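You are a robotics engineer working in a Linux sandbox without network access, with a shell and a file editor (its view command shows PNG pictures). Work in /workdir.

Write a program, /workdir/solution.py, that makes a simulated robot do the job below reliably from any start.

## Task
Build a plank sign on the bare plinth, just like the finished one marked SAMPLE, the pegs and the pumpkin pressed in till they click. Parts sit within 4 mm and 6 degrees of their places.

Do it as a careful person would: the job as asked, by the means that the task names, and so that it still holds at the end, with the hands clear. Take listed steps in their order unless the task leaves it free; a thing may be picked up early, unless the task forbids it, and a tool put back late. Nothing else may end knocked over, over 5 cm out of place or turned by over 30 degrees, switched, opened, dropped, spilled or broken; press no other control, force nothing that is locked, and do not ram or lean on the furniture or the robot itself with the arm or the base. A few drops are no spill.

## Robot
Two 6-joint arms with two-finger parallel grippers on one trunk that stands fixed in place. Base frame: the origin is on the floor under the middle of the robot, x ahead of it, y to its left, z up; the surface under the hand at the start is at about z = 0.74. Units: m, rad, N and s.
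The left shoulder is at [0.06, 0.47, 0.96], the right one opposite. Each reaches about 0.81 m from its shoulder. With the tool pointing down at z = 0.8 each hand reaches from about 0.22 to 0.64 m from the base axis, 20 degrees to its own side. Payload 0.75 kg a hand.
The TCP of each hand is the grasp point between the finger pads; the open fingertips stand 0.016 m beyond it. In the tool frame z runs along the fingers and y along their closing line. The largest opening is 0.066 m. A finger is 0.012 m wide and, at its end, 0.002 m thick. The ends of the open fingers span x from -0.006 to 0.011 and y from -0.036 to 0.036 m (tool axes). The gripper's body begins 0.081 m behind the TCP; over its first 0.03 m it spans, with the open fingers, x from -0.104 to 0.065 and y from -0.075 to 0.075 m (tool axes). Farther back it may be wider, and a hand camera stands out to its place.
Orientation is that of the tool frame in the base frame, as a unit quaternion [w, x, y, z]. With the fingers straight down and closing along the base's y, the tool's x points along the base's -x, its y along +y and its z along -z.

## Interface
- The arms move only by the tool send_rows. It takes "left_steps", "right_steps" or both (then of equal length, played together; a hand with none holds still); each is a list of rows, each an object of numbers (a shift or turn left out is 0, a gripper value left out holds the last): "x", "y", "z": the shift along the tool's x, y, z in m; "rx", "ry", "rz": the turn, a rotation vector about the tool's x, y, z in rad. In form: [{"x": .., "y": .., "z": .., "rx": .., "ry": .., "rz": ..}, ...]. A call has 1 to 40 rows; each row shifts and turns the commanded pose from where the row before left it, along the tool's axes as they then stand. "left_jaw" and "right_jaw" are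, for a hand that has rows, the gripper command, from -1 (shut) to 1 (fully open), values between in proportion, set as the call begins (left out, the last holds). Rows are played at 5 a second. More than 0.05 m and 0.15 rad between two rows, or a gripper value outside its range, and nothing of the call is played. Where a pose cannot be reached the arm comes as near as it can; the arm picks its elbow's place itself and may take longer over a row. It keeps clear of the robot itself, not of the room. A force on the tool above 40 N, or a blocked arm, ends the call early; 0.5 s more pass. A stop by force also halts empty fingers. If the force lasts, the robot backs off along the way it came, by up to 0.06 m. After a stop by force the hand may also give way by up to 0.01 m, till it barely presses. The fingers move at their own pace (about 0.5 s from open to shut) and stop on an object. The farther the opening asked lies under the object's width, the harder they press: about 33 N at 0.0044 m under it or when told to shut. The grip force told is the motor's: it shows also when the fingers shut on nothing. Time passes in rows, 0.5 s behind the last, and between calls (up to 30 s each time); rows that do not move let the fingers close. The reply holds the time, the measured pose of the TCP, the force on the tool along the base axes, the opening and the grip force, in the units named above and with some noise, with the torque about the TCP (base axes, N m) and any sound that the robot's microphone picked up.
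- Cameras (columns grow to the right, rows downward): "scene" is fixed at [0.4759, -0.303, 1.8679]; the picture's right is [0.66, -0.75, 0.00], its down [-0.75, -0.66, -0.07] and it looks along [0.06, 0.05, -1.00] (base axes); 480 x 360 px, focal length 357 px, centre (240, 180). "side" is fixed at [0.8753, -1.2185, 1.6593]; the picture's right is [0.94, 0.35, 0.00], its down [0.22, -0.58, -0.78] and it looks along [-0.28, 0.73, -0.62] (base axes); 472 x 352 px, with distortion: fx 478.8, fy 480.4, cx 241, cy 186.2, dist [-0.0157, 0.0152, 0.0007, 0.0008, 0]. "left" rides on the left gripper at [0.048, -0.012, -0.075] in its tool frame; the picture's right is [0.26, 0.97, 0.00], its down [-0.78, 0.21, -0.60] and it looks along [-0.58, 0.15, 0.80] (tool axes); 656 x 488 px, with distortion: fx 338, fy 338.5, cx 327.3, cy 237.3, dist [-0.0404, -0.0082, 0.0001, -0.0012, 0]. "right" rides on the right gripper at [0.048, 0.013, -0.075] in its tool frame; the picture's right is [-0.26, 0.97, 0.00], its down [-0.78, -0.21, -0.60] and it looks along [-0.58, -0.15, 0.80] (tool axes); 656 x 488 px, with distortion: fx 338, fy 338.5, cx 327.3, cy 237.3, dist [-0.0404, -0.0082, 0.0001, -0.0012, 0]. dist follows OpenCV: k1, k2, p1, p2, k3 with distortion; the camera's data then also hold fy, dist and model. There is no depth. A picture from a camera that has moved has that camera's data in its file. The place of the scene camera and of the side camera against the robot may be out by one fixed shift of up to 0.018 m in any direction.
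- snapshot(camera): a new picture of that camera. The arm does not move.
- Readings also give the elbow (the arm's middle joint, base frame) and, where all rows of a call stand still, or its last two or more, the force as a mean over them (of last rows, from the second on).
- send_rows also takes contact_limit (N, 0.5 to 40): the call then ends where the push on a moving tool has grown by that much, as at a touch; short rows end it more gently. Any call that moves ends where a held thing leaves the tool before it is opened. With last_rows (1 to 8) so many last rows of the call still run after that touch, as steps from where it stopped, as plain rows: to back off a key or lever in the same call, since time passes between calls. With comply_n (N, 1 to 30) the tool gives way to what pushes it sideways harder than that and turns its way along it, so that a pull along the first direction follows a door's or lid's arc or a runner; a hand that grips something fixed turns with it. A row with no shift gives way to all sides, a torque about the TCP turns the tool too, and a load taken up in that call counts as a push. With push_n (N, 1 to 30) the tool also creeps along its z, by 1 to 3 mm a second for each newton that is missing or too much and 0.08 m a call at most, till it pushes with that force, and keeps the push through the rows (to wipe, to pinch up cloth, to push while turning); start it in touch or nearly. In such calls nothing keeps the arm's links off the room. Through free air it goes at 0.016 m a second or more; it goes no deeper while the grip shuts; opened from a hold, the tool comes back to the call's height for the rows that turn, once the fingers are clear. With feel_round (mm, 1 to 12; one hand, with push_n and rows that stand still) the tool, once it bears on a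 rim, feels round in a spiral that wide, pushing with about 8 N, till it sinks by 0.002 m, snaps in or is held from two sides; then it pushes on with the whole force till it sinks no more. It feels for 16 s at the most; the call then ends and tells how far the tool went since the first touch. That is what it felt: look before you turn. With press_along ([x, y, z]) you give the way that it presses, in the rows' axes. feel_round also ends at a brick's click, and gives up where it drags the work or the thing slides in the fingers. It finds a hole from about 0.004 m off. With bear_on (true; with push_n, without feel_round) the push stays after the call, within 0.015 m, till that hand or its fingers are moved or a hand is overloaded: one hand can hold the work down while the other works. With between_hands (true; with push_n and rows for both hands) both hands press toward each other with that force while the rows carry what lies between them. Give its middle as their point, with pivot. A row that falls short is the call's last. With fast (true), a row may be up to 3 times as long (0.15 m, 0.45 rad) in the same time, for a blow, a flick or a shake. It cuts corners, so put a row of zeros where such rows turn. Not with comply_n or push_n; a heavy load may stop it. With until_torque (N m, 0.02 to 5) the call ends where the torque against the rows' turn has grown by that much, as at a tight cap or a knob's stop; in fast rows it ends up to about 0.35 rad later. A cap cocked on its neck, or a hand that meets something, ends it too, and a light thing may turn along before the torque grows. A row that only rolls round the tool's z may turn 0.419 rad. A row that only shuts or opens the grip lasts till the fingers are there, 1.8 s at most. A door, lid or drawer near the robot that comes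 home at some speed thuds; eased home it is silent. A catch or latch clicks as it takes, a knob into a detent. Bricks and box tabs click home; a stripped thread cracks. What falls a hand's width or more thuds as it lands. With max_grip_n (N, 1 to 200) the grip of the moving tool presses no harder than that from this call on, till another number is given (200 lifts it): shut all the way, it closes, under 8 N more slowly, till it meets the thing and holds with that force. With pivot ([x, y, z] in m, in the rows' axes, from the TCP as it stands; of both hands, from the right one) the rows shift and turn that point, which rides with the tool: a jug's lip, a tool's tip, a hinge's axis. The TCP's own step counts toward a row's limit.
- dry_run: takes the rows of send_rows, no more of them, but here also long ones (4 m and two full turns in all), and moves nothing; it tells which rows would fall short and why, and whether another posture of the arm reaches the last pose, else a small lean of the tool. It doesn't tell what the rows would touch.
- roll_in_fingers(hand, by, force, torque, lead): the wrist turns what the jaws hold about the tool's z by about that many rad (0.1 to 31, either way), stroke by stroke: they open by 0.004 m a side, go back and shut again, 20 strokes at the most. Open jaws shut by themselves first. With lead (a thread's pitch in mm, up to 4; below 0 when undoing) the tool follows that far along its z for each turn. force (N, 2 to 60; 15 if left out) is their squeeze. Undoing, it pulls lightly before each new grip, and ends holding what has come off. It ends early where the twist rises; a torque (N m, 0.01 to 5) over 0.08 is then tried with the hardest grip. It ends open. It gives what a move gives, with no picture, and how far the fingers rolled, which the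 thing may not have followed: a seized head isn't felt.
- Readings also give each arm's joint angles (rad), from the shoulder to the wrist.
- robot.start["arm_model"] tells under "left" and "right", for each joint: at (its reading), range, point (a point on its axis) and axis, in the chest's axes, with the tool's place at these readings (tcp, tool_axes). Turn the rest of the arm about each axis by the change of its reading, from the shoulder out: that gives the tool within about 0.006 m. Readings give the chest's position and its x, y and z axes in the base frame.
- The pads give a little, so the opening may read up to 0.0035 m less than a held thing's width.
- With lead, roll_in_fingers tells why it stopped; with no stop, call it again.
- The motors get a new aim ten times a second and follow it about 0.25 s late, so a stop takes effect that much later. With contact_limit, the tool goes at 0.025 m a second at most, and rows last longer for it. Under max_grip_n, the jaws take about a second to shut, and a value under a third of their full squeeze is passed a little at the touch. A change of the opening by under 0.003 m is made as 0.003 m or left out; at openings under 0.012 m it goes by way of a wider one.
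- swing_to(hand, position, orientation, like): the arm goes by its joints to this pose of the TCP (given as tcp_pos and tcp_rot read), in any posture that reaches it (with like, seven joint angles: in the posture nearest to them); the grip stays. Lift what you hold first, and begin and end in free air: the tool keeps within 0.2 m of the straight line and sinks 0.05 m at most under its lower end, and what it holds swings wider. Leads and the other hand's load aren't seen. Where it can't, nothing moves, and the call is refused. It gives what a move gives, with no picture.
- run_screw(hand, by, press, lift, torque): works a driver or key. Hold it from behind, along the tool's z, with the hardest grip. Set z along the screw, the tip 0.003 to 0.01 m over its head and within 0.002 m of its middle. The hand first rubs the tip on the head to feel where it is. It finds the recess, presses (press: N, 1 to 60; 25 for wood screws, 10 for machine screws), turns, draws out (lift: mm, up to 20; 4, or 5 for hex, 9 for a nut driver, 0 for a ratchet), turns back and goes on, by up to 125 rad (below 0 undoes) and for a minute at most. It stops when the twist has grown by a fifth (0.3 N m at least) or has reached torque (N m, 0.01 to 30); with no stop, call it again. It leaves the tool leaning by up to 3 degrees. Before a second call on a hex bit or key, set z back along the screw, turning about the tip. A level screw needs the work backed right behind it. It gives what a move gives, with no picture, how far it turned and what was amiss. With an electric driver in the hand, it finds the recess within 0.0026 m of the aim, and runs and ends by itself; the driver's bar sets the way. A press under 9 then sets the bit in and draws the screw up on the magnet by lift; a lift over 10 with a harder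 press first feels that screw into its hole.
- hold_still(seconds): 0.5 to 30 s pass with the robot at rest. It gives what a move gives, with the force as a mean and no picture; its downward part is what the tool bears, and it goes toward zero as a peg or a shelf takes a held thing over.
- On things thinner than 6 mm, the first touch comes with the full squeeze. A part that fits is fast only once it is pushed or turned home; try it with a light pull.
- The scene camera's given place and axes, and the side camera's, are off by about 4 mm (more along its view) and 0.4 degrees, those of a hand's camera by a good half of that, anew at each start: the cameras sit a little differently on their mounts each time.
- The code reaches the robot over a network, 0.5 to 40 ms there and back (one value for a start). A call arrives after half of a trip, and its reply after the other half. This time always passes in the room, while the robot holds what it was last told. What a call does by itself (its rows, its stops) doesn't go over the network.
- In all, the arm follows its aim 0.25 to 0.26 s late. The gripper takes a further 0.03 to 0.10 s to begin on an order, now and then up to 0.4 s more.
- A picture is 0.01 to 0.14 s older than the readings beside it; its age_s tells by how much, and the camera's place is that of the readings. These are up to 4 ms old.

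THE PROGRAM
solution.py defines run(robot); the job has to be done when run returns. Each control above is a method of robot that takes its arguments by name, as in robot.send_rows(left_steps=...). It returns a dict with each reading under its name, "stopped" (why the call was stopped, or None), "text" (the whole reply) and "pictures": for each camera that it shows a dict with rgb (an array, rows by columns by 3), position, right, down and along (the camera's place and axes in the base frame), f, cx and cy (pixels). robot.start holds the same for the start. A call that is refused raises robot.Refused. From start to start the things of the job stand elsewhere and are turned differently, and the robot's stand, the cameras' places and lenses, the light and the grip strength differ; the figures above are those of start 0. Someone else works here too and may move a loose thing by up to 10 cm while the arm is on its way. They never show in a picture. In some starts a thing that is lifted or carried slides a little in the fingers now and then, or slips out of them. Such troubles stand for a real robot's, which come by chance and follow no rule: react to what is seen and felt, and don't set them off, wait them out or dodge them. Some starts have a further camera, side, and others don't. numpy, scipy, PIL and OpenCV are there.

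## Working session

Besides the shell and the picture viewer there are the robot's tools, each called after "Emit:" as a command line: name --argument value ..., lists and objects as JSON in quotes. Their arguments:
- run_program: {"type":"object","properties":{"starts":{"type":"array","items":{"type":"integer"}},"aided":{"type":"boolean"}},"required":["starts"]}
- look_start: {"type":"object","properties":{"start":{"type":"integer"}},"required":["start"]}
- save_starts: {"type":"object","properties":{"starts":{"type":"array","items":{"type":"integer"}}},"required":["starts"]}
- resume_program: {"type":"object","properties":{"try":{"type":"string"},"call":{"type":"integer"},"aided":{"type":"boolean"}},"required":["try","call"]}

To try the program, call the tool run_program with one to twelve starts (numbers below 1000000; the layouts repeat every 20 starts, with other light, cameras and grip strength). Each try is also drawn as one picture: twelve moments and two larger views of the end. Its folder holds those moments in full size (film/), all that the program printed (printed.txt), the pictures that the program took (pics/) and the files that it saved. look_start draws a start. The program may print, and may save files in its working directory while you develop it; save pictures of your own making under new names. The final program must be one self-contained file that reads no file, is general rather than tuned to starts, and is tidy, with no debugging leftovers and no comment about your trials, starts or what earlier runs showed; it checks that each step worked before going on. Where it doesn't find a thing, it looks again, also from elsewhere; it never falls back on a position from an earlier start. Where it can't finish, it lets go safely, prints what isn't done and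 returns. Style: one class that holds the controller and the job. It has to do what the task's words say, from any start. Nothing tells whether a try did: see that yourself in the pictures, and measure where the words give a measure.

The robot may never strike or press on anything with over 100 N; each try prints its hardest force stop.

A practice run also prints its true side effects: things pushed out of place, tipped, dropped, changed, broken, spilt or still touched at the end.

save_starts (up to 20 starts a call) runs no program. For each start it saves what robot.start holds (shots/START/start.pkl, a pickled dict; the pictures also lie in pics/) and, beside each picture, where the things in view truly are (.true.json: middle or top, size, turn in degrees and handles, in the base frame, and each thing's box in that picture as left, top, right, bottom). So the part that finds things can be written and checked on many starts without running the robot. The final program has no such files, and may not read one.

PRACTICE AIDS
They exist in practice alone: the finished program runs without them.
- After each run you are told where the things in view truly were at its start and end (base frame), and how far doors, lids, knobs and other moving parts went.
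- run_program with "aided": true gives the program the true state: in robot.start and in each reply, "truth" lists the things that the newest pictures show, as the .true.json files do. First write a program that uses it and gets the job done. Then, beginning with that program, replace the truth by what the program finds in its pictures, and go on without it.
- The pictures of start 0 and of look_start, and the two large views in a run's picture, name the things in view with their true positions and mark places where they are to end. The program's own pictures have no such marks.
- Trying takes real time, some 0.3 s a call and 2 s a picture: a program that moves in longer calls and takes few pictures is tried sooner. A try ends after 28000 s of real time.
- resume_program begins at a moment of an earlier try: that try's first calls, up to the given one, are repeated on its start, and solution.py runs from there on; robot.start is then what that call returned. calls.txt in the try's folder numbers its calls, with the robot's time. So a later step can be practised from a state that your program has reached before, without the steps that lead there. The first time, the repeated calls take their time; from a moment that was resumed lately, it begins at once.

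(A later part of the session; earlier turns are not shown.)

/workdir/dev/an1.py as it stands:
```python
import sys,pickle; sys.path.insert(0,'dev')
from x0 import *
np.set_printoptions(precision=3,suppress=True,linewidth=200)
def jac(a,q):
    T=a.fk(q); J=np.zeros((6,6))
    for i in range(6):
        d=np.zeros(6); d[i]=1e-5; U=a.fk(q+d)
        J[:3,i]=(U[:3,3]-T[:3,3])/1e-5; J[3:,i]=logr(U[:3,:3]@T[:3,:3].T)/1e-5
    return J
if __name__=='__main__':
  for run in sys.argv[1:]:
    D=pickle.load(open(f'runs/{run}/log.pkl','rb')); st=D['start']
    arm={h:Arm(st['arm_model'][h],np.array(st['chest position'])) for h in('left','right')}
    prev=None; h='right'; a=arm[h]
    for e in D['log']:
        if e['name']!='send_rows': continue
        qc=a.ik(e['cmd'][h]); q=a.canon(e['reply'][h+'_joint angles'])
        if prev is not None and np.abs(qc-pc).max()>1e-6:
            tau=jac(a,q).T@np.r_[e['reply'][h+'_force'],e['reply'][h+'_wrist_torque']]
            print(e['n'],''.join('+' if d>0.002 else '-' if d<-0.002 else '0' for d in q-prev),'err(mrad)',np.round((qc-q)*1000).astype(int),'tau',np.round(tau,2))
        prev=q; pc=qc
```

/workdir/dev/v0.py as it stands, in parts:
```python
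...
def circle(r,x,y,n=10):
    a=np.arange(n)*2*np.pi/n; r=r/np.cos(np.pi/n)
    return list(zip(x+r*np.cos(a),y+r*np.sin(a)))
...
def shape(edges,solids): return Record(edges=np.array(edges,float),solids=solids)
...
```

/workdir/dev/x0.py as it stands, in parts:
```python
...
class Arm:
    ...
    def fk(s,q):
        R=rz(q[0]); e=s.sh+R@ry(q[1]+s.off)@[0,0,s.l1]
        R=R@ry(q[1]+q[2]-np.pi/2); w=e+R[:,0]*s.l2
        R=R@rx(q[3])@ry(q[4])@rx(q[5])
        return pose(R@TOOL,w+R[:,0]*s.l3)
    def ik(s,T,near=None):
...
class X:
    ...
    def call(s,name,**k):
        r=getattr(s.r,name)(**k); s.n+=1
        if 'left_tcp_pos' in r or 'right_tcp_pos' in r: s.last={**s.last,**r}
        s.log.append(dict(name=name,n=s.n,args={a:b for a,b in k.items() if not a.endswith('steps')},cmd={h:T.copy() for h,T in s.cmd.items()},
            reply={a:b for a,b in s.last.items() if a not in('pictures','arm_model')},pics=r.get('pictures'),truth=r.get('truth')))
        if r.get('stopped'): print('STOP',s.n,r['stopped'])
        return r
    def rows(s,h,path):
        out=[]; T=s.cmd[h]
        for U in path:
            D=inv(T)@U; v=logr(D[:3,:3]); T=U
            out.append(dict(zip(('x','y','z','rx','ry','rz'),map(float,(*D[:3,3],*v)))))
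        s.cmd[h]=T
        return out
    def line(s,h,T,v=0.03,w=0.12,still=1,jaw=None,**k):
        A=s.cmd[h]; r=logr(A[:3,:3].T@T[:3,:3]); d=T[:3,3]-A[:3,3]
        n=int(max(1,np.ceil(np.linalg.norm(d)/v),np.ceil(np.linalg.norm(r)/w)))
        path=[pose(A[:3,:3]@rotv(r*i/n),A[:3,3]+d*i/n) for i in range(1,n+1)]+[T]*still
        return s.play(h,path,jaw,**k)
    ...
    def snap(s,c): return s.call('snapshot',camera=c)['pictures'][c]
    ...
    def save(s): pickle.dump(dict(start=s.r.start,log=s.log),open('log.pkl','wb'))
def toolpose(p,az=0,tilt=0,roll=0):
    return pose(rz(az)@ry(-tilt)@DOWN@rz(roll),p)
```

```bash
cd /workdir; ls; ls dev; cat dev/x0.py
```

```text
dev
pics
runs
shots
solution.py
start0
a.png
an1.py
an2.py
b.png
ba.py
ba_004_start0.pkl
ba_006_start7.pkl
ba_006_start8.pkl
c.png
e1.py
e2.py
e3.py
e4.py
fit0.py
fit_004_start0.pkl
fit_006_start7.pkl
fit_006_start8.pkl
kin.py
mont.py
o1.txt
o2.txt
r2.py
rectify.py
v0.py
x0.py
import time, pickle
import numpy as np, cv2
from scipy.spatial.transform import Rotation as Rot

def rotv(v): return cv2.Rodrigues(np.asarray(v,float))[0]
def logr(R): return Rot.from_matrix(R).as_rotvec()
def rx(a): c,s=np.cos(a),np.sin(a); return np.array([[1,0,0],[0,c,-s],[0,s,c]])
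def ry(a): c,s=np.cos(a),np.sin(a); return np.array([[c,0,s],[0,1,0],[-s,0,c]])
def rz(a): c,s=np.cos(a),np.sin(a); return np.array([[c,-s,0],[s,c,0],[0,0,1]])
def pose(R=None,p=(0,0,0)):
    T=np.eye(4); T[:3,3]=p
    if R is not None: T[:3,:3]=R
    return T
def inv(T): return pose(T[:3,:3].T,-T[:3,:3].T@T[:3,3])
def unit(v): v=np.asarray(v,float); return v/np.linalg.norm(v)
def wrap(a): return (a+np.pi)%(2*np.pi)-np.pi
DOWN=np.diag([-1.,1,-1])
TOOL=ry(np.pi/2)@rz(0)
class Arm:
    def __init__(s,model,chest):
        P=np.array(model['point']); ax=np.array(model['axis'])
        s.sh=P[1]+chest
        s.m=np.sign(ax[0][2]); s.sign=np.array([s.m,1,1,s.m,1,s.m])
        s.l1=np.hypot(.3,.06); s.l2=.3; s.l3=np.linalg.norm(np.array(model['tcp'])-P[5])
        s.off=np.arctan2(.06,.3)
        s.lim=np.array(model['range'])[[0,1,3,4,5,6]]
    def canon(s,q7): return np.array(q7)[[0,1,3,4,5,6]]*s.sign
    def fk(s,q):
        R=rz(q[0]); e=s.sh+R@ry(q[1]+s.off)@[0,0,s.l1]
        R=R@ry(q[1]+q[2]-np.pi/2); w=e+R[:,0]*s.l2
        R=R@rx(q[3])@ry(q[4])@rx(q[5])
        return pose(R@TOOL,w+R[:,0]*s.l3)
    def ik(s,T,near=None):
        w=T[:3,3]-T[:3,2]*s.l3-s.sh; d=np.linalg.norm(w)
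        if d>s.l1+s.l2-1e-4: return None
        q0=np.arctan2(w[1],w[0]); r=np.hypot(w[0],w[1])
        bend=np.arccos((d*d-s.l1**2-s.l2**2)/(2*s.l1*s.l2))
        a=np.arctan2(r,w[2])-np.arctan2(s.l2*np.sin(bend),s.l1+s.l2*np.cos(bend))
        q1=a-s.off; q2=bend+s.off
        M=(rz(q0)@ry(q1+q2-np.pi/2)).T@T[:3,:3]@TOOL.T
        q4=np.arccos(np.clip(M[0,0],-1,1)); q3=np.arctan2(M[1,0],-M[2,0]); q5=np.arctan2(M[0,1],M[0,2])
        return np.array([q0,q1,q2,q3,q4,q5])
class X:
    def __init__(s,robot):
        s.r=robot; st=robot.start; s.last=st; s.log=[]
        s.arm={h:Arm(st['arm_model'][h],np.array(st['chest position'])) for h in('left','right')}
        s.cmd={h:s.read(h) for h in s.arm}
        s.n=0
    def read(s,h):
        w,x,y,z=s.last[h+'_tcp_rot']; return pose(Rot.from_quat([x,y,z,w]).as_matrix(),s.last[h+'_tcp_pos'])
    def q(s,h): return s.arm[h].canon(s.last[h+'_joint angles'])
    def call(s,name,**k):
        r=getattr(s.r,name)(**k); s.n+=1
        if 'left_tcp_pos' in r or 'right_tcp_pos' in r: s.last={**s.last,**r}
        s.log.append(dict(name=name,n=s.n,args={a:b for a,b in k.items() if not a.endswith('steps')},cmd={h:T.copy() for h,T in s.cmd.items()},
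            reply={a:b for a,b in s.last.items() if a not in('pictures','arm_model')},pics=r.get('pictures'),truth=r.get('truth')))
        if r.get('stopped'): print('STOP',s.n,r['stopped'])
        return r
    def rows(s,h,path):
        out=[]; T=s.cmd[h]
        for U in path:
            D=inv(T)@U; v=logr(D[:3,:3]); T=U
            out.append(dict(zip(('x','y','z','rx','ry','rz'),map(float,(*D[:3,3],*v)))))
        s.cmd[h]=T
        return out
    def line(s,h,T,v=0.03,w=0.12,still=1,jaw=None,**k):
        A=s.cmd[h]; r=logr(A[:3,:3].T@T[:3,:3]); d=T[:3,3]-A[:3,3]
        n=int(max(1,np.ceil(np.linalg.norm(d)/v),np.ceil(np.linalg.norm(r)/w)))
        path=[pose(A[:3,:3]@rotv(r*i/n),A[:3,3]+d*i/n) for i in range(1,n+1)]+[T]*still
        return s.play(h,path,jaw,**k)
    def play(s,h,path,jaw=None,**k):
        if jaw is not None: k[h+'_jaw']=jaw
        for i in range(0,len(path),40):
            r=s.call('send_rows',**{h+'_steps':s.rows(h,path[i:i+40])},**k)
        return r
    def joint(s,h,T,still=1,jaw=None):
        a=s.arm[h]; q0=a.ik(s.cmd[h]); q1=a.ik(T) if np.shape(T)==(4,4) else np.array(T)
        assert q1 is not None, 'unreachable'
        n=2
        while True:
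            path=[a.fk(q0+(q1-q0)*i/n) for i in range(n+1)]
            if all(np.linalg.norm(A[:3,3]-B[:3,3])<.04 and np.linalg.norm(logr(A[:3,:3].T@B[:3,:3]))<.14 for A,B in zip(path,path[1:])): break
            n+=1
        return s.play(h,path[1:]+[path[-1]]*still,jaw)
    def snap(s,c): return s.call('snapshot',camera=c)['pictures'][c]
    def cam_in_tool(s,h):
        p=s.r.start['pictures'][h]; w,x,y,z=s.r.start[h+'_tcp_rot']
        T=pose(Rot.from_quat([x,y,z,w]).as_matrix(),s.r.start[h+'_tcp_pos'])
        return inv(T)@pose(np.array([p['right'],p['down'],p['along']]).T,p['position'])
    def save(s): pickle.dump(dict(start=s.r.start,log=s.log),open('log.pkl','wb'))
def toolpose(p,az=0,tilt=0,roll=0):
    return pose(rz(az)@ry(-tilt)@DOWN@rz(roll),p)
```

```bash
cd /workdir; cat dev/v0.py; cat dev/fit0.py
```

```text
from types import SimpleNamespace as Record
from scipy.spatial import ConvexHull
from x0 import *
UP=np.array([0,0,1.])
def twist(v): return pose(rotv(v[3:]),v[:3])
def move(T,p): return np.asarray(p)@T[:3,:3].T+T[:3,3]
def corners(x,y,z): return np.array([(a,b,c) for a in x for b in y for c in z],float)
def solid(points):
    eq=np.unique(np.round(ConvexHull(points).equations,6),axis=0)
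    return Record(normals=eq[:,:3],offsets=eq[:,3],points=np.asarray(points,float))
def rect(hx,hy,x=0,y=0): return [(x-hx,y-hy),(x+hx,y-hy),(x+hx,y+hy),(x-hx,y+hy)]
def circle(r,x,y,n=10):
    a=np.arange(n)*2*np.pi/n; r=r/np.cos(np.pi/n)
    return list(zip(x+r*np.cos(a),y+r*np.sin(a)))
def rim(outline,z,facing=UP):
    return [((*a,z),(*b,z),facing,facing) for a,b in zip(outline,outline[1:]+outline[:1])]
def prism(outline,z0,z1,bottom=True):
    n=len(outline); out=[]
    side=[unit([outline[(i+1)%n][1]-outline[i][1],outline[i][0]-outline[(i+1)%n][0],0]) for i in range(n)]
    for i in range(n):
        a,b=outline[i],outline[(i+1)%n]
        out+=[((*a,z1),(*b,z1),UP,side[i]),((*a,z0),(*a,z1),side[i-1],side[i])]
        if bottom: out.append(((*a,z0),(*b,z0),-UP,side[i]))
    return out
def block(hx,hy,z0,z1,x=0,y=0): return solid(corners((x-hx,x+hx),(y-hy,y+hy),(z0,z1)))
def shape(edges,solids): return Record(edges=np.array(edges,float),solids=solids)
def project(pic,pc):
    z=np.maximum(pc[...,2],1e-3); x=pc[...,0]/z; y=pc[...,1]/z
    k1,k2,p1,p2,k3=pic.get('dist',np.zeros(5)); r=np.minimum(x*x+y*y,2.0); g=1+r*(k1+r*(k2+r*k3))
    return np.stack([pic['cx']+pic['f']*(x*g+2*p1*x*y+p2*(r+2*x*x)),pic['cy']+pic.get('fy',pic['f'])*(y*g+p1*(r+2*y*y)+2*p2*x*y)],-1)
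def pic_pose(p):
    u,_,vt=np.linalg.svd(np.array([p['right'],p['down'],p['along']]).T)
    return pose(u@vt,p['position'])
def hidden(eye,points,body,margin):
    a=body.normals@eye+body.offsets-margin; b=points@body.normals.T+body.offsets-margin
    t=a/np.where(np.abs(a-b)<1e-12,1e-12,a-b)
    enter=np.where((a>0)&(b<=0),t,0).max(1); leave=np.where((a<=0)&(b>0),t,1).min(1)
    return (enter<leave)&~((a>0)&(b>0)).any(1)
def sample(img,uv):
    return cv2.remap(img,uv[...,0].astype(np.float32),uv[...,1].astype(np.float32),cv2.INTER_LINEAR,borderMode=cv2.BORDER_REPLICATE)
def edge_points(pic,C,T,edges,step=6):
    M=inv(C)@T; eye=inv(M)[:3,3]; h,w=pic['rgb'].shape[:2]
    view=eye-edges[:,0]; view/=np.linalg.norm(view,axis=1)[:,None]
    face=np.maximum((view*edges[:,2]).sum(1),(view*edges[:,3]).sum(1))
    ids=np.flatnonzero(face>0.02); P=[];E=[]
    for i in ids:
        a,b=edges[i,:2]; n=int(max(1,np.linalg.norm(b-a)/0.001)); s=(np.arange(n)+.5)/n
        p=a+s[:,None]*(b-a); pc=move(M,p); uv=project(pic,pc)
        ok=(pc[:,2]>0.02)&(uv[:,0]>4)&(uv[:,0]<w-5)&(uv[:,1]>4)&(uv[:,1]<h-5)
        if not ok.any(): continue
        p=p[ok]; run=np.r_[0,np.cumsum(np.linalg.norm(np.diff(uv[ok],axis=0),axis=1))]
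        m=int(max(1,run[-1]//step)); k=np.searchsorted(run,(np.arange(m)+.5)/m*run[-1])
        P.append(p[k] if m>1 else p.mean(0)[None]); E.append(np.full(m,i))
    if not P: return np.zeros((0,3)),np.zeros((0,3)),np.zeros(0,int)
    P=np.vstack(P);E=np.concatenate(E); D=edges[E,1]-edges[E,0]
    return P,D/np.linalg.norm(D,axis=1)[:,None],E
def edge_maps(rgb):
    img=cv2.GaussianBlur(rgb.astype(np.float32),(0,0),1.0)
    level=cv2.GaussianBlur(img.mean(2),(0,0),3)+30
    gx=cv2.Sobel(img,-1,1,0)/8; gy=cv2.Sobel(img,-1,0,1)/8
    xx,xy,yy=[cv2.GaussianBlur((a*b).sum(2),(0,0),.8)/level**2 for a,b in((gx,gx),(gx,gy),(gy,gy))]
    out=[]
    for k in range(8):
        c,s=np.cos(k*np.pi/8),np.sin(k*np.pi/8); along=c*c*xx+2*c*s*xy+s*s*yy
        r=np.maximum(np.sqrt(np.maximum(along,0))-1.5*np.sqrt(np.maximum(xx+yy-along,0))-.01,0)
        out.append(r/(r+.05))
    return np.dstack(out)
def find_edges(img,uv,nrm,reach):
    s=np.arange(-reach-1.5,reach+1.6,.5); tan=nrm[:,::-1]*[1,-1]
    prof=sum(sample(img,uv[:,None]+s[None,:,None]*nrm[:,None]+k*tan[:,None]) for k in(-1.5,-.5,.5,1.5))/4
    g=np.linalg.norm(prof[:,4:]-prof[:,:-4]+prof[:,3:-1]-prof[:,1:-3],axis=2)/3
    level=(prof[:,4:]+prof[:,:-4]).mean(2)/2+30
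    a,b,c=g[:,:-2],g[:,1:-1],g[:,2:]
    at=s[3:-3]+.25*(a-c)/np.minimum(a-2*b+c,-1e-6)
    power=np.where((b>=a)&(b>c),b/level[:,1:-1],0)
    power[power<np.maximum(.035,.25*power.max(1,keepdims=True))]=0
    return at,power
import sys; sys.path.insert(0,'dev')
from v0 import *
np.set_printoptions(precision=3,suppress=True,linewidth=200)
SH={'bare sign plinth':shape(prism(rect(.135,.05),-.013,.013),[block(.135,.05,-.013,.013)]),
 'post and peg rack':shape(prism(rect(.1,.08),-.018,.018),[block(.1,.08,-.018,.018)]),
 'plank rack':shape(prism(rect(.105,.12),-.0065,.0065),[block(.105,.12,-.0065,.0065)]),
 'sign cap rail':shape(prism(rect(.125,.016),-.008,.008),[block(.125,.016,-.008,.008)]),
 'grooved post':shape(prism(rect(.013,.013),-.0795,.1015,False),[block(.013,.013,-.0795,.1015)]),
 'plank':shape(prism(rect(.095,.004),-.011,.018,False),[block(.095,.004,-.018,.018)])}
def things(start):
    import json
    T={}
    for c in('scene','left','right','side'):
        for t in json.load(open(f'shots/{start}/pics/000_{c}.true.json'))['things']: T[(t['name'],tuple(t['centre']))]=t
    out=[]
    for t in T.values():
        n=t['name']; k='plank' if n.endswith(' plank') else n
        if k in SH:
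            c=np.array(t['centre']); 
            if k=='plank rack': c[2]=.7465
            if k=='grooved post': c[2]=.8555
            out.append(Record(name=n,shape=SH[k],T=pose(rz(np.radians(t['yaw'])),c)))
    return out
def gather(pic,C,TH,mask=None):
    P=[];D=[];W=[];K=[]
    for k,t in enumerate(TH):
        p,d,e=edge_points(pic,C,t.T,t.shape.edges)
        if not len(p): continue
        p=move(t.T,p); d=d@t.T[:3,:3].T; ok=np.ones(len(p),bool)
        for u in TH:
            I=inv(u.T)
            for s in u.shape.solids: ok&=~hidden(move(I,C[:3,3]),move(I,p),s,-.0003)
        P.append(p[ok]);D.append(d[ok]);W.append(np.bincount(e)[e][ok]);K.append(np.full(ok.sum(),k))
    P,D,W,K=np.vstack(P),np.vstack(D),np.concatenate(W),np.concatenate(K)
    if mask is not None:
        uv=project(pic,move(inv(C),P)).round().astype(int); ok=~mask[uv[:,1],uv[:,0]]
        P,D,W,K=P[ok],D[ok],W[ok],K[ok]
    return P,D,W,K
def lin(pic,C,P,D):
    I=inv(C); uv=project(pic,move(I,P)); t=project(pic,move(I,P+D*1e-4))-uv; t/=np.linalg.norm(t,axis=1)[:,None]
    J=np.stack([(project(pic,move(inv(C@twist(e*1e-5)),P))-uv)/1e-5 for e in np.eye(6)],-1)
    return uv,t[:,::-1]*[1,-1],J
def fitcam(pic,C,TH,mask,sig=(.008,)*3+(.04,)*3,coarse=True):
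    img=pic['rgb'].astype(np.float32); sig=np.array(sig); rng=np.random.default_rng(0); C0=C
    if coarse:
      maps=edge_maps(pic['rgb']); maps[mask]=0.02
      for blur,scale in((6,1),(2,.2)):
        m=cv2.GaussianBlur(maps,(0,0),blur); m-=cv2.GaussianBlur(m,(0,0),blur*3)
        P,D,W,K=gather(pic,C,TH); k=rng.permutation(len(P))[:300]; uv,n,J=lin(pic,C,P[k],D[k])
        o=np.round(np.arctan2(n[:,1],n[:,0])/np.pi*8).astype(int)%8
        mu=np.zeros(6); L=np.diag(sig*scale)
        for it in range(6):
            z=mu+rng.standard_normal((3000 if it==0 else 600,6))@L.T
            q=(uv[None]+np.einsum('nij,mj->mni',J,z)).round().astype(int)
            sc=m[q[...,1].clip(0,487),q[...,0].clip(0,655),o].mean(1)
            b=z[np.argsort(-sc)[:20]]; mu=b[:8].mean(0); L=np.linalg.cholesky(np.cov(b.T)+np.diag((sig*scale*.05)**2))
        C=C@twist(mu)
    for reach in(8,5,3,2,2):
        P,D,W,K=gather(pic,C,TH,mask); uv,n,J=lin(pic,C,P,D); A=np.einsum('ni,nij->nj',n,J)
        at,pw=find_edges(img,uv,n,reach); d=np.zeros(6); s=reach/3
        off=np.r_[(inv(C0)@C)[:3,3],logr((inv(C0)@C)[:3,:3])]
        for it in range(5):
            r=at-(A@d)[:,None]; sc=np.sqrt(pw)/(1+(r/s)**2); k=sc.argmax(1); i=np.arange(len(k))
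            w=(pw[i,k]>0)/(1+(r[i,k]/s)**2)**2/(.3**2*np.maximum(1,W/3))
            H=A.T@(A*w[:,None])+np.diag(1/sig**2); d=np.linalg.solve(H,A.T@(w*at[i,k])-off/sig**2)
        C=C@twist(d)
    res=np.where(pw[i,k]>0,r[i,k],9)
    return C,np.linalg.inv(H),Record(uv=uv,n=n,res=res,P=P,D=D,K=K,W=W,obs=uv+n*at[i,k][:,None])
def draw(pic,f,sc=1):
    im=cv2.resize(pic['rgb'][...,::-1].copy(),None,fx=sc,fy=sc,interpolation=cv2.INTER_CUBIC)
    for u,r in zip(f.uv,f.res): cv2.circle(im,tuple(((u+.5)*sc).astype(int)),1,(0,255,0) if abs(r)<1 else (0,0,255),-1)
    return im
def fmask(D,h):
    ims=[e['pics'][h]['rgb'] for e in D['log'] if e['pics'] and h in e['pics'] and e['reply'][h+'_width']>.06]
    m=np.percentile(np.array(ims).max(3),85,axis=0)<75
    m=cv2.morphologyEx(m.astype(np.uint8),cv2.MORPH_OPEN,np.ones((3,3)))
    return cv2.dilate(m,np.ones((9,9)))>0
if __name__=='__main__':
    from mont import mont
    for run in sys.argv[1:]:
        D=pickle.load(open(f'runs/{run}/log.pkl','rb')); TH=things(int(run.split('start')[1])%20); out=[]; ims=[]
        M={h:fmask(D,h) for h in('left','right')}
        for e in D['log']:
            for h,pic in (e['pics'] or {}).items():
                if h not in M or e['reply'][h+'_width']<.06: continue
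                C0=pic_pose(pic)
                try: C,cov,f=fitcam(pic,C0,TH,M[h])
                except Exception as x: print(e['n'],'fail',x); continue
                good=(abs(f.res)<1).mean()
                out.append(dict(n=e['n'],h=h,C0=C0,C=C,cov=cov,f=f,good=good,e=e,pic=pic))
                ims.append(draw(pic,f))
        for h in M:
            g=[o for o in out if o['h']==h]
            print(run,h,'good',np.round([o['good'] for o in g],2))
            d=np.array([np.r_[(o['C'][:3,3]-o['C0'][:3,3])*1e3,np.degrees(logr(o['C'][:3,:3]@o['C0'][:3,:3].T))] for o in g if o['good']>.7]); print(d.mean(0),d.std(0))
        pickle.dump((out,TH,D['start']),open(f'dev/fit_{run}.pkl','wb'))
        mont(ims[::11][:6],'dev/a.png',3)
```

View /workdir/start0/pics/000_scene.png

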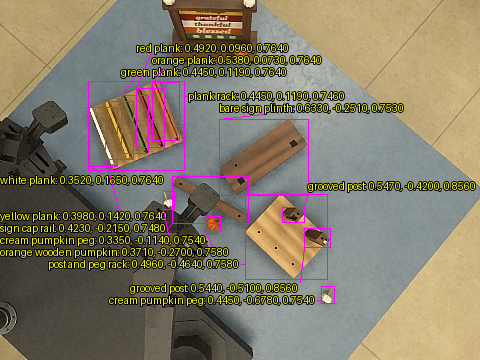

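View /workdir/start0/pics/000_side.png

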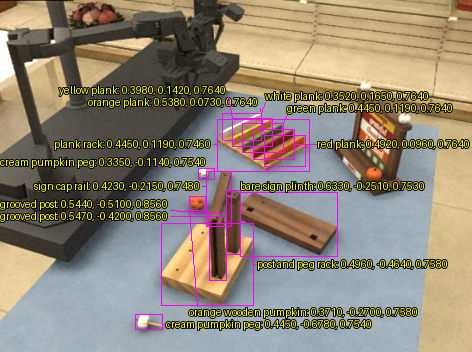

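```bash
cd /workdir; cat > dev/lay.py <<'EOF'
import json,numpy as np,cv2,sys
def things(start):
    T={}
    for c in('scene','left','right','side'):
        try: L=json.load(open(f'shots/{start}/pics/000_{c}.true.json'))['things']
        except FileNotFoundError: continue
        for t in L: T[(t['name'],tuple(t['centre']))]=t
    return list(T.values())
if __name__=='__main__':
    ims=[]
    S=270
    for s in range(20):
        im=np.full((int(.85*S),int(1.35*S),3),255,np.uint8)
        px=lambda p:(int((.62-p[1])*S),int((.95-p[0])*S))
        for y in(.47,-.47):
            for r in(.56,.72): cv2.circle(im,px((.06,y)),int(r*S),(200,200,200),1)
        cv2.line(im,px((.2,1)),px((.2,-1)),(0,0,0),1)
        for t in things(s):
            n=t['name']; c=np.array(t['centre'][:2]); a=np.radians(t['yaw']); R=np.array([[np.cos(a),-np.sin(a)],[np.sin(a),np.cos(a)]])
            sz={'bare sign plinth':(.27,.1,(0,0,200)),'post and peg rack':(.2,.16,(0,150,200)),'plank rack':(.21,.24,(0,150,200)),'sign cap rail':(.25,.032,(200,0,0)),'grooved post':(.026,.026,(0,0,0))}.get(n)
            if n.endswith(' plank'): sz=(.19,.008,(0,150,0))
            if 'sample' in n.lower(): sz=(.27,.1,(100,100,100))
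            if sz:
                P=np.array([px(c+R@[i*sz[0]/2,j*sz[1]/2]) for i,j in((1,1),(1,-1),(-1,-1),(-1,1))]); cv2.polylines(im,[P],True,sz[2],1,cv2.LINE_AA)
                if 'plinth' in n:
                    for k in(-1,1): cv2.circle(im,px(c+R@[k*.1,.022]),3,(0,0,200),-1)
            elif 'pumpkin' in n and t['centre'][2]<.78 and c[0]<.73: cv2.circle(im,px(c),5,(0,100,255) if 'orange' in n else (200,0,200),-1)
        cv2.putText(im,str(s),(3,14),0,.5,(0,0,0)); cv2.rectangle(im,(0,0),im.shape[1::-1],(0,0,0)); ims.append(im)
    cv2.imwrite('dev/a.png',np.vstack([np.hstack(ims[i:i+4]) for i in range(0,20,4)]))
    print([t['name'] for t in things(0)])
EOF
python dev/lay.py; ls runs runs/006_start7 runs/006_start7/pics | head -40; cat dev/kin.py | head -60
```

```text
['bare sign plinth', 'grooved post', 'grooved post', 'green plank', 'orange plank', 'white plank', 'red plank', 'yellow plank', 'sign cap rail', 'cream pumpkin peg', 'cream pumpkin peg', 'orange wooden pumpkin', 'plank rack', 'post and peg rack']
runs:
002_start1
003_start0
004_start0
005_start0
006_start7
006_start8
007_start4

runs/006_start7:
calls.txt
film
film.png
log.pkl
pics
printed.txt
solution.py

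runs/006_start7/pics:
000_left.json
000_left.png
000_right.json
000_right.png
000_scene.json
000_scene.png
000_side.json
000_side.png
004_scene.json
004_scene.png
007_right.json
007_right.png
009_right.json
009_right.png
012_right.json
012_right.png
014_right.json
014_right.png
016_right.json
016_right.png
020_right.json
import sys; sys.path.insert(0,'dev')
from fit0 import *
from scipy.optimize import least_squares
from an1 import jac
CAM={}
def camnom(h):
    s=1 if h=='right' else -1
    u,_,vt=np.linalg.svd(np.array([[-.256*s,.9667,0],[-.7752,-.2053*s,-.5975],[-.5776,-.153*s,.8018]]).T)
    return pose(u@vt,[.0476,.0126*s,-.0747])
def grav(a,q):
    R=rz(q[0]); e=R@ry(q[1]+a.off)@[0,0,a.l1]; R2=R@ry(q[1]+q[2]-np.pi/2); w=e+R2[:,0]*.3
    T=a.fk(q); c=w+T[:3,2]*.09-T[:3,0]*.01; R3=R2@rx(q[3])
    ms=[(.9,e*.65),(.9,e+R2[:,0]*.19),(.75,c)]
    tq=lambda ax,p,m:sum(np.cross(x-p,[0,0,-9.81*k])@ax for k,x in m)
    return np.array([0,tq(R[:,1],0*e,ms),tq(R[:,1],e,ms[1:]),tq(R2[:,0],w,ms[2:]),tq(R3[:,1],w,ms[2:]),tq(T[:3,2],w,ms[2:])])
for run in sys.argv[1:]:
    out,TH,st=pickle.load(open(f'dev/ba_{run}.pkl','rb'))
    D=pickle.load(open(f'runs/{run}/log.pkl','rb'))
    for h in('left','right'):
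        a=Arm(st['arm_model'][h],np.array([0,0,.96])); G=[o for o in out if o['h']==h and o['good']>.75]
        if len(G)<10: continue
        CN=camnom(h); dirs={}; prev=a.canon(st[h+'_joint angles']); d=np.zeros(6)
        for e in D['log']:
            q=a.canon(e['reply'][h+'_joint angles']); d=np.where(abs(q-prev)>.005,np.sign(q-prev),d); prev=q; dirs[e['n']]=d
        for o in G:
            o['q']=a.canon(o['e']['reply'][h+'_joint angles']); o['g']=grav(a,o['q']); o['d']=dirs[o['n']]
            o['Tr']=o['C0']@inv(CN); o['fix']=inv(a.fk(o['q']))@o['Tr']
            o['L']=np.linalg.cholesky(np.linalg.inv(o['cov']+np.diag([3e-4**2]*3+[1e-3**2]*3))).T
        print('##',run,h,'reading vs fk',np.array([np.r_[o['fix'][:3,3]*1e3,np.degrees(logr(o['fix'][:3,:3]))] for o in G]).std(0))
        def res(x,raw=False):
            r=[]
            for o in G:
                q=o['q']+x[:6]+x[12:18]*o['g']*.01+x[18:24]*o['d']+x[24:30]*np.sin(o['q'])+x[30:36]*np.cos(o['q'])+x[42:48]*np.tanh(o['g']/.1)
                E=inv(o['C'])@twist(x[36:42])@a.fk(q)@o['fix']@twist(x[6:12])@CN; v=np.r_[E[:3,3],logr(E[:3,:3])]
                r.append(v if raw else o['L']@v)
            return np.array(r)
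        for name,use in(('+base',[0,1,2,6]),('noflex',[0,1,6]),('+all',[0,1,2,6,4,5])):
            idx=np.concatenate([np.arange(6)+6*u for u in use]); sg=np.repeat([.05,.05,2,.02,.02,.02,.01,.02],6)[idx]; 
            if len(use)>1: sg[6:9]=.003; sg[9:12]=.01
            def f(y): x=np.zeros(48); x[idx]=y; return np.r_[res(x).ravel(),y/sg]
            s=least_squares(f,np.zeros(len(idx)),max_nfev=6); x=np.zeros(48); x[idx]=s.x; r=res(x,True)
            print(name,'chi %.2f'%np.sqrt((res(x)**2).mean()),'rms mm',r[:,:3].std(0)*1e3,'deg',np.degrees(r[:,3:].std(0)))
            if name in('+base',): print('   ',' | '.join(str(np.round(x[6*u:6*u+6]*1e3,1)) for u in use))
```

View /workdir/dev/a.png

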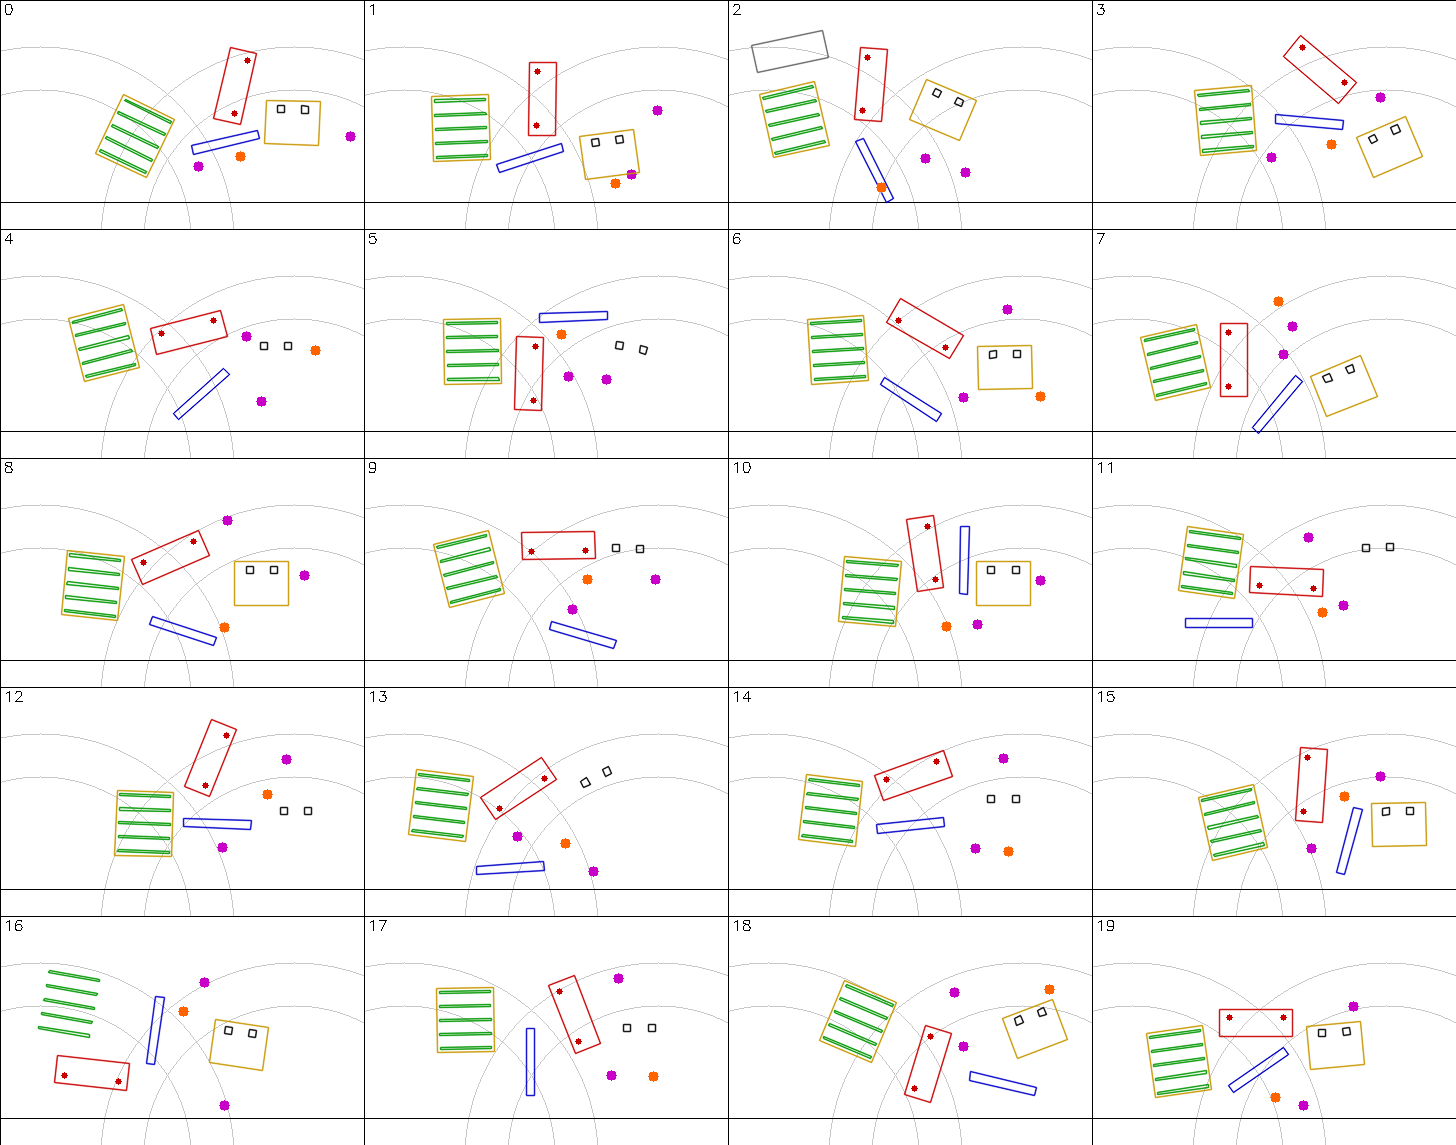

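```bash
cd /workdir; cat > dev/e5.py <<'EOF'
def run(robot):
    x=X(robot)
    paths={}
    for h,s in(('left',1),('right',-1)):
        a=x.arm[h]; q0=a.ik(x.cmd[h]); q1=a.ik(toolpose((0.2,s*.65,1.1),s*.9))
        paths[h+'_steps']=x.rows(h,[a.fk(q0+(q1-q0)*i/18) for i in range(1,19)])
    x.call('send_rows',**paths)
    x.snap('scene'); x.save()
EOF
cat dev/x0.py dev/e5.py > solution.py
```

```text
(no output)
```

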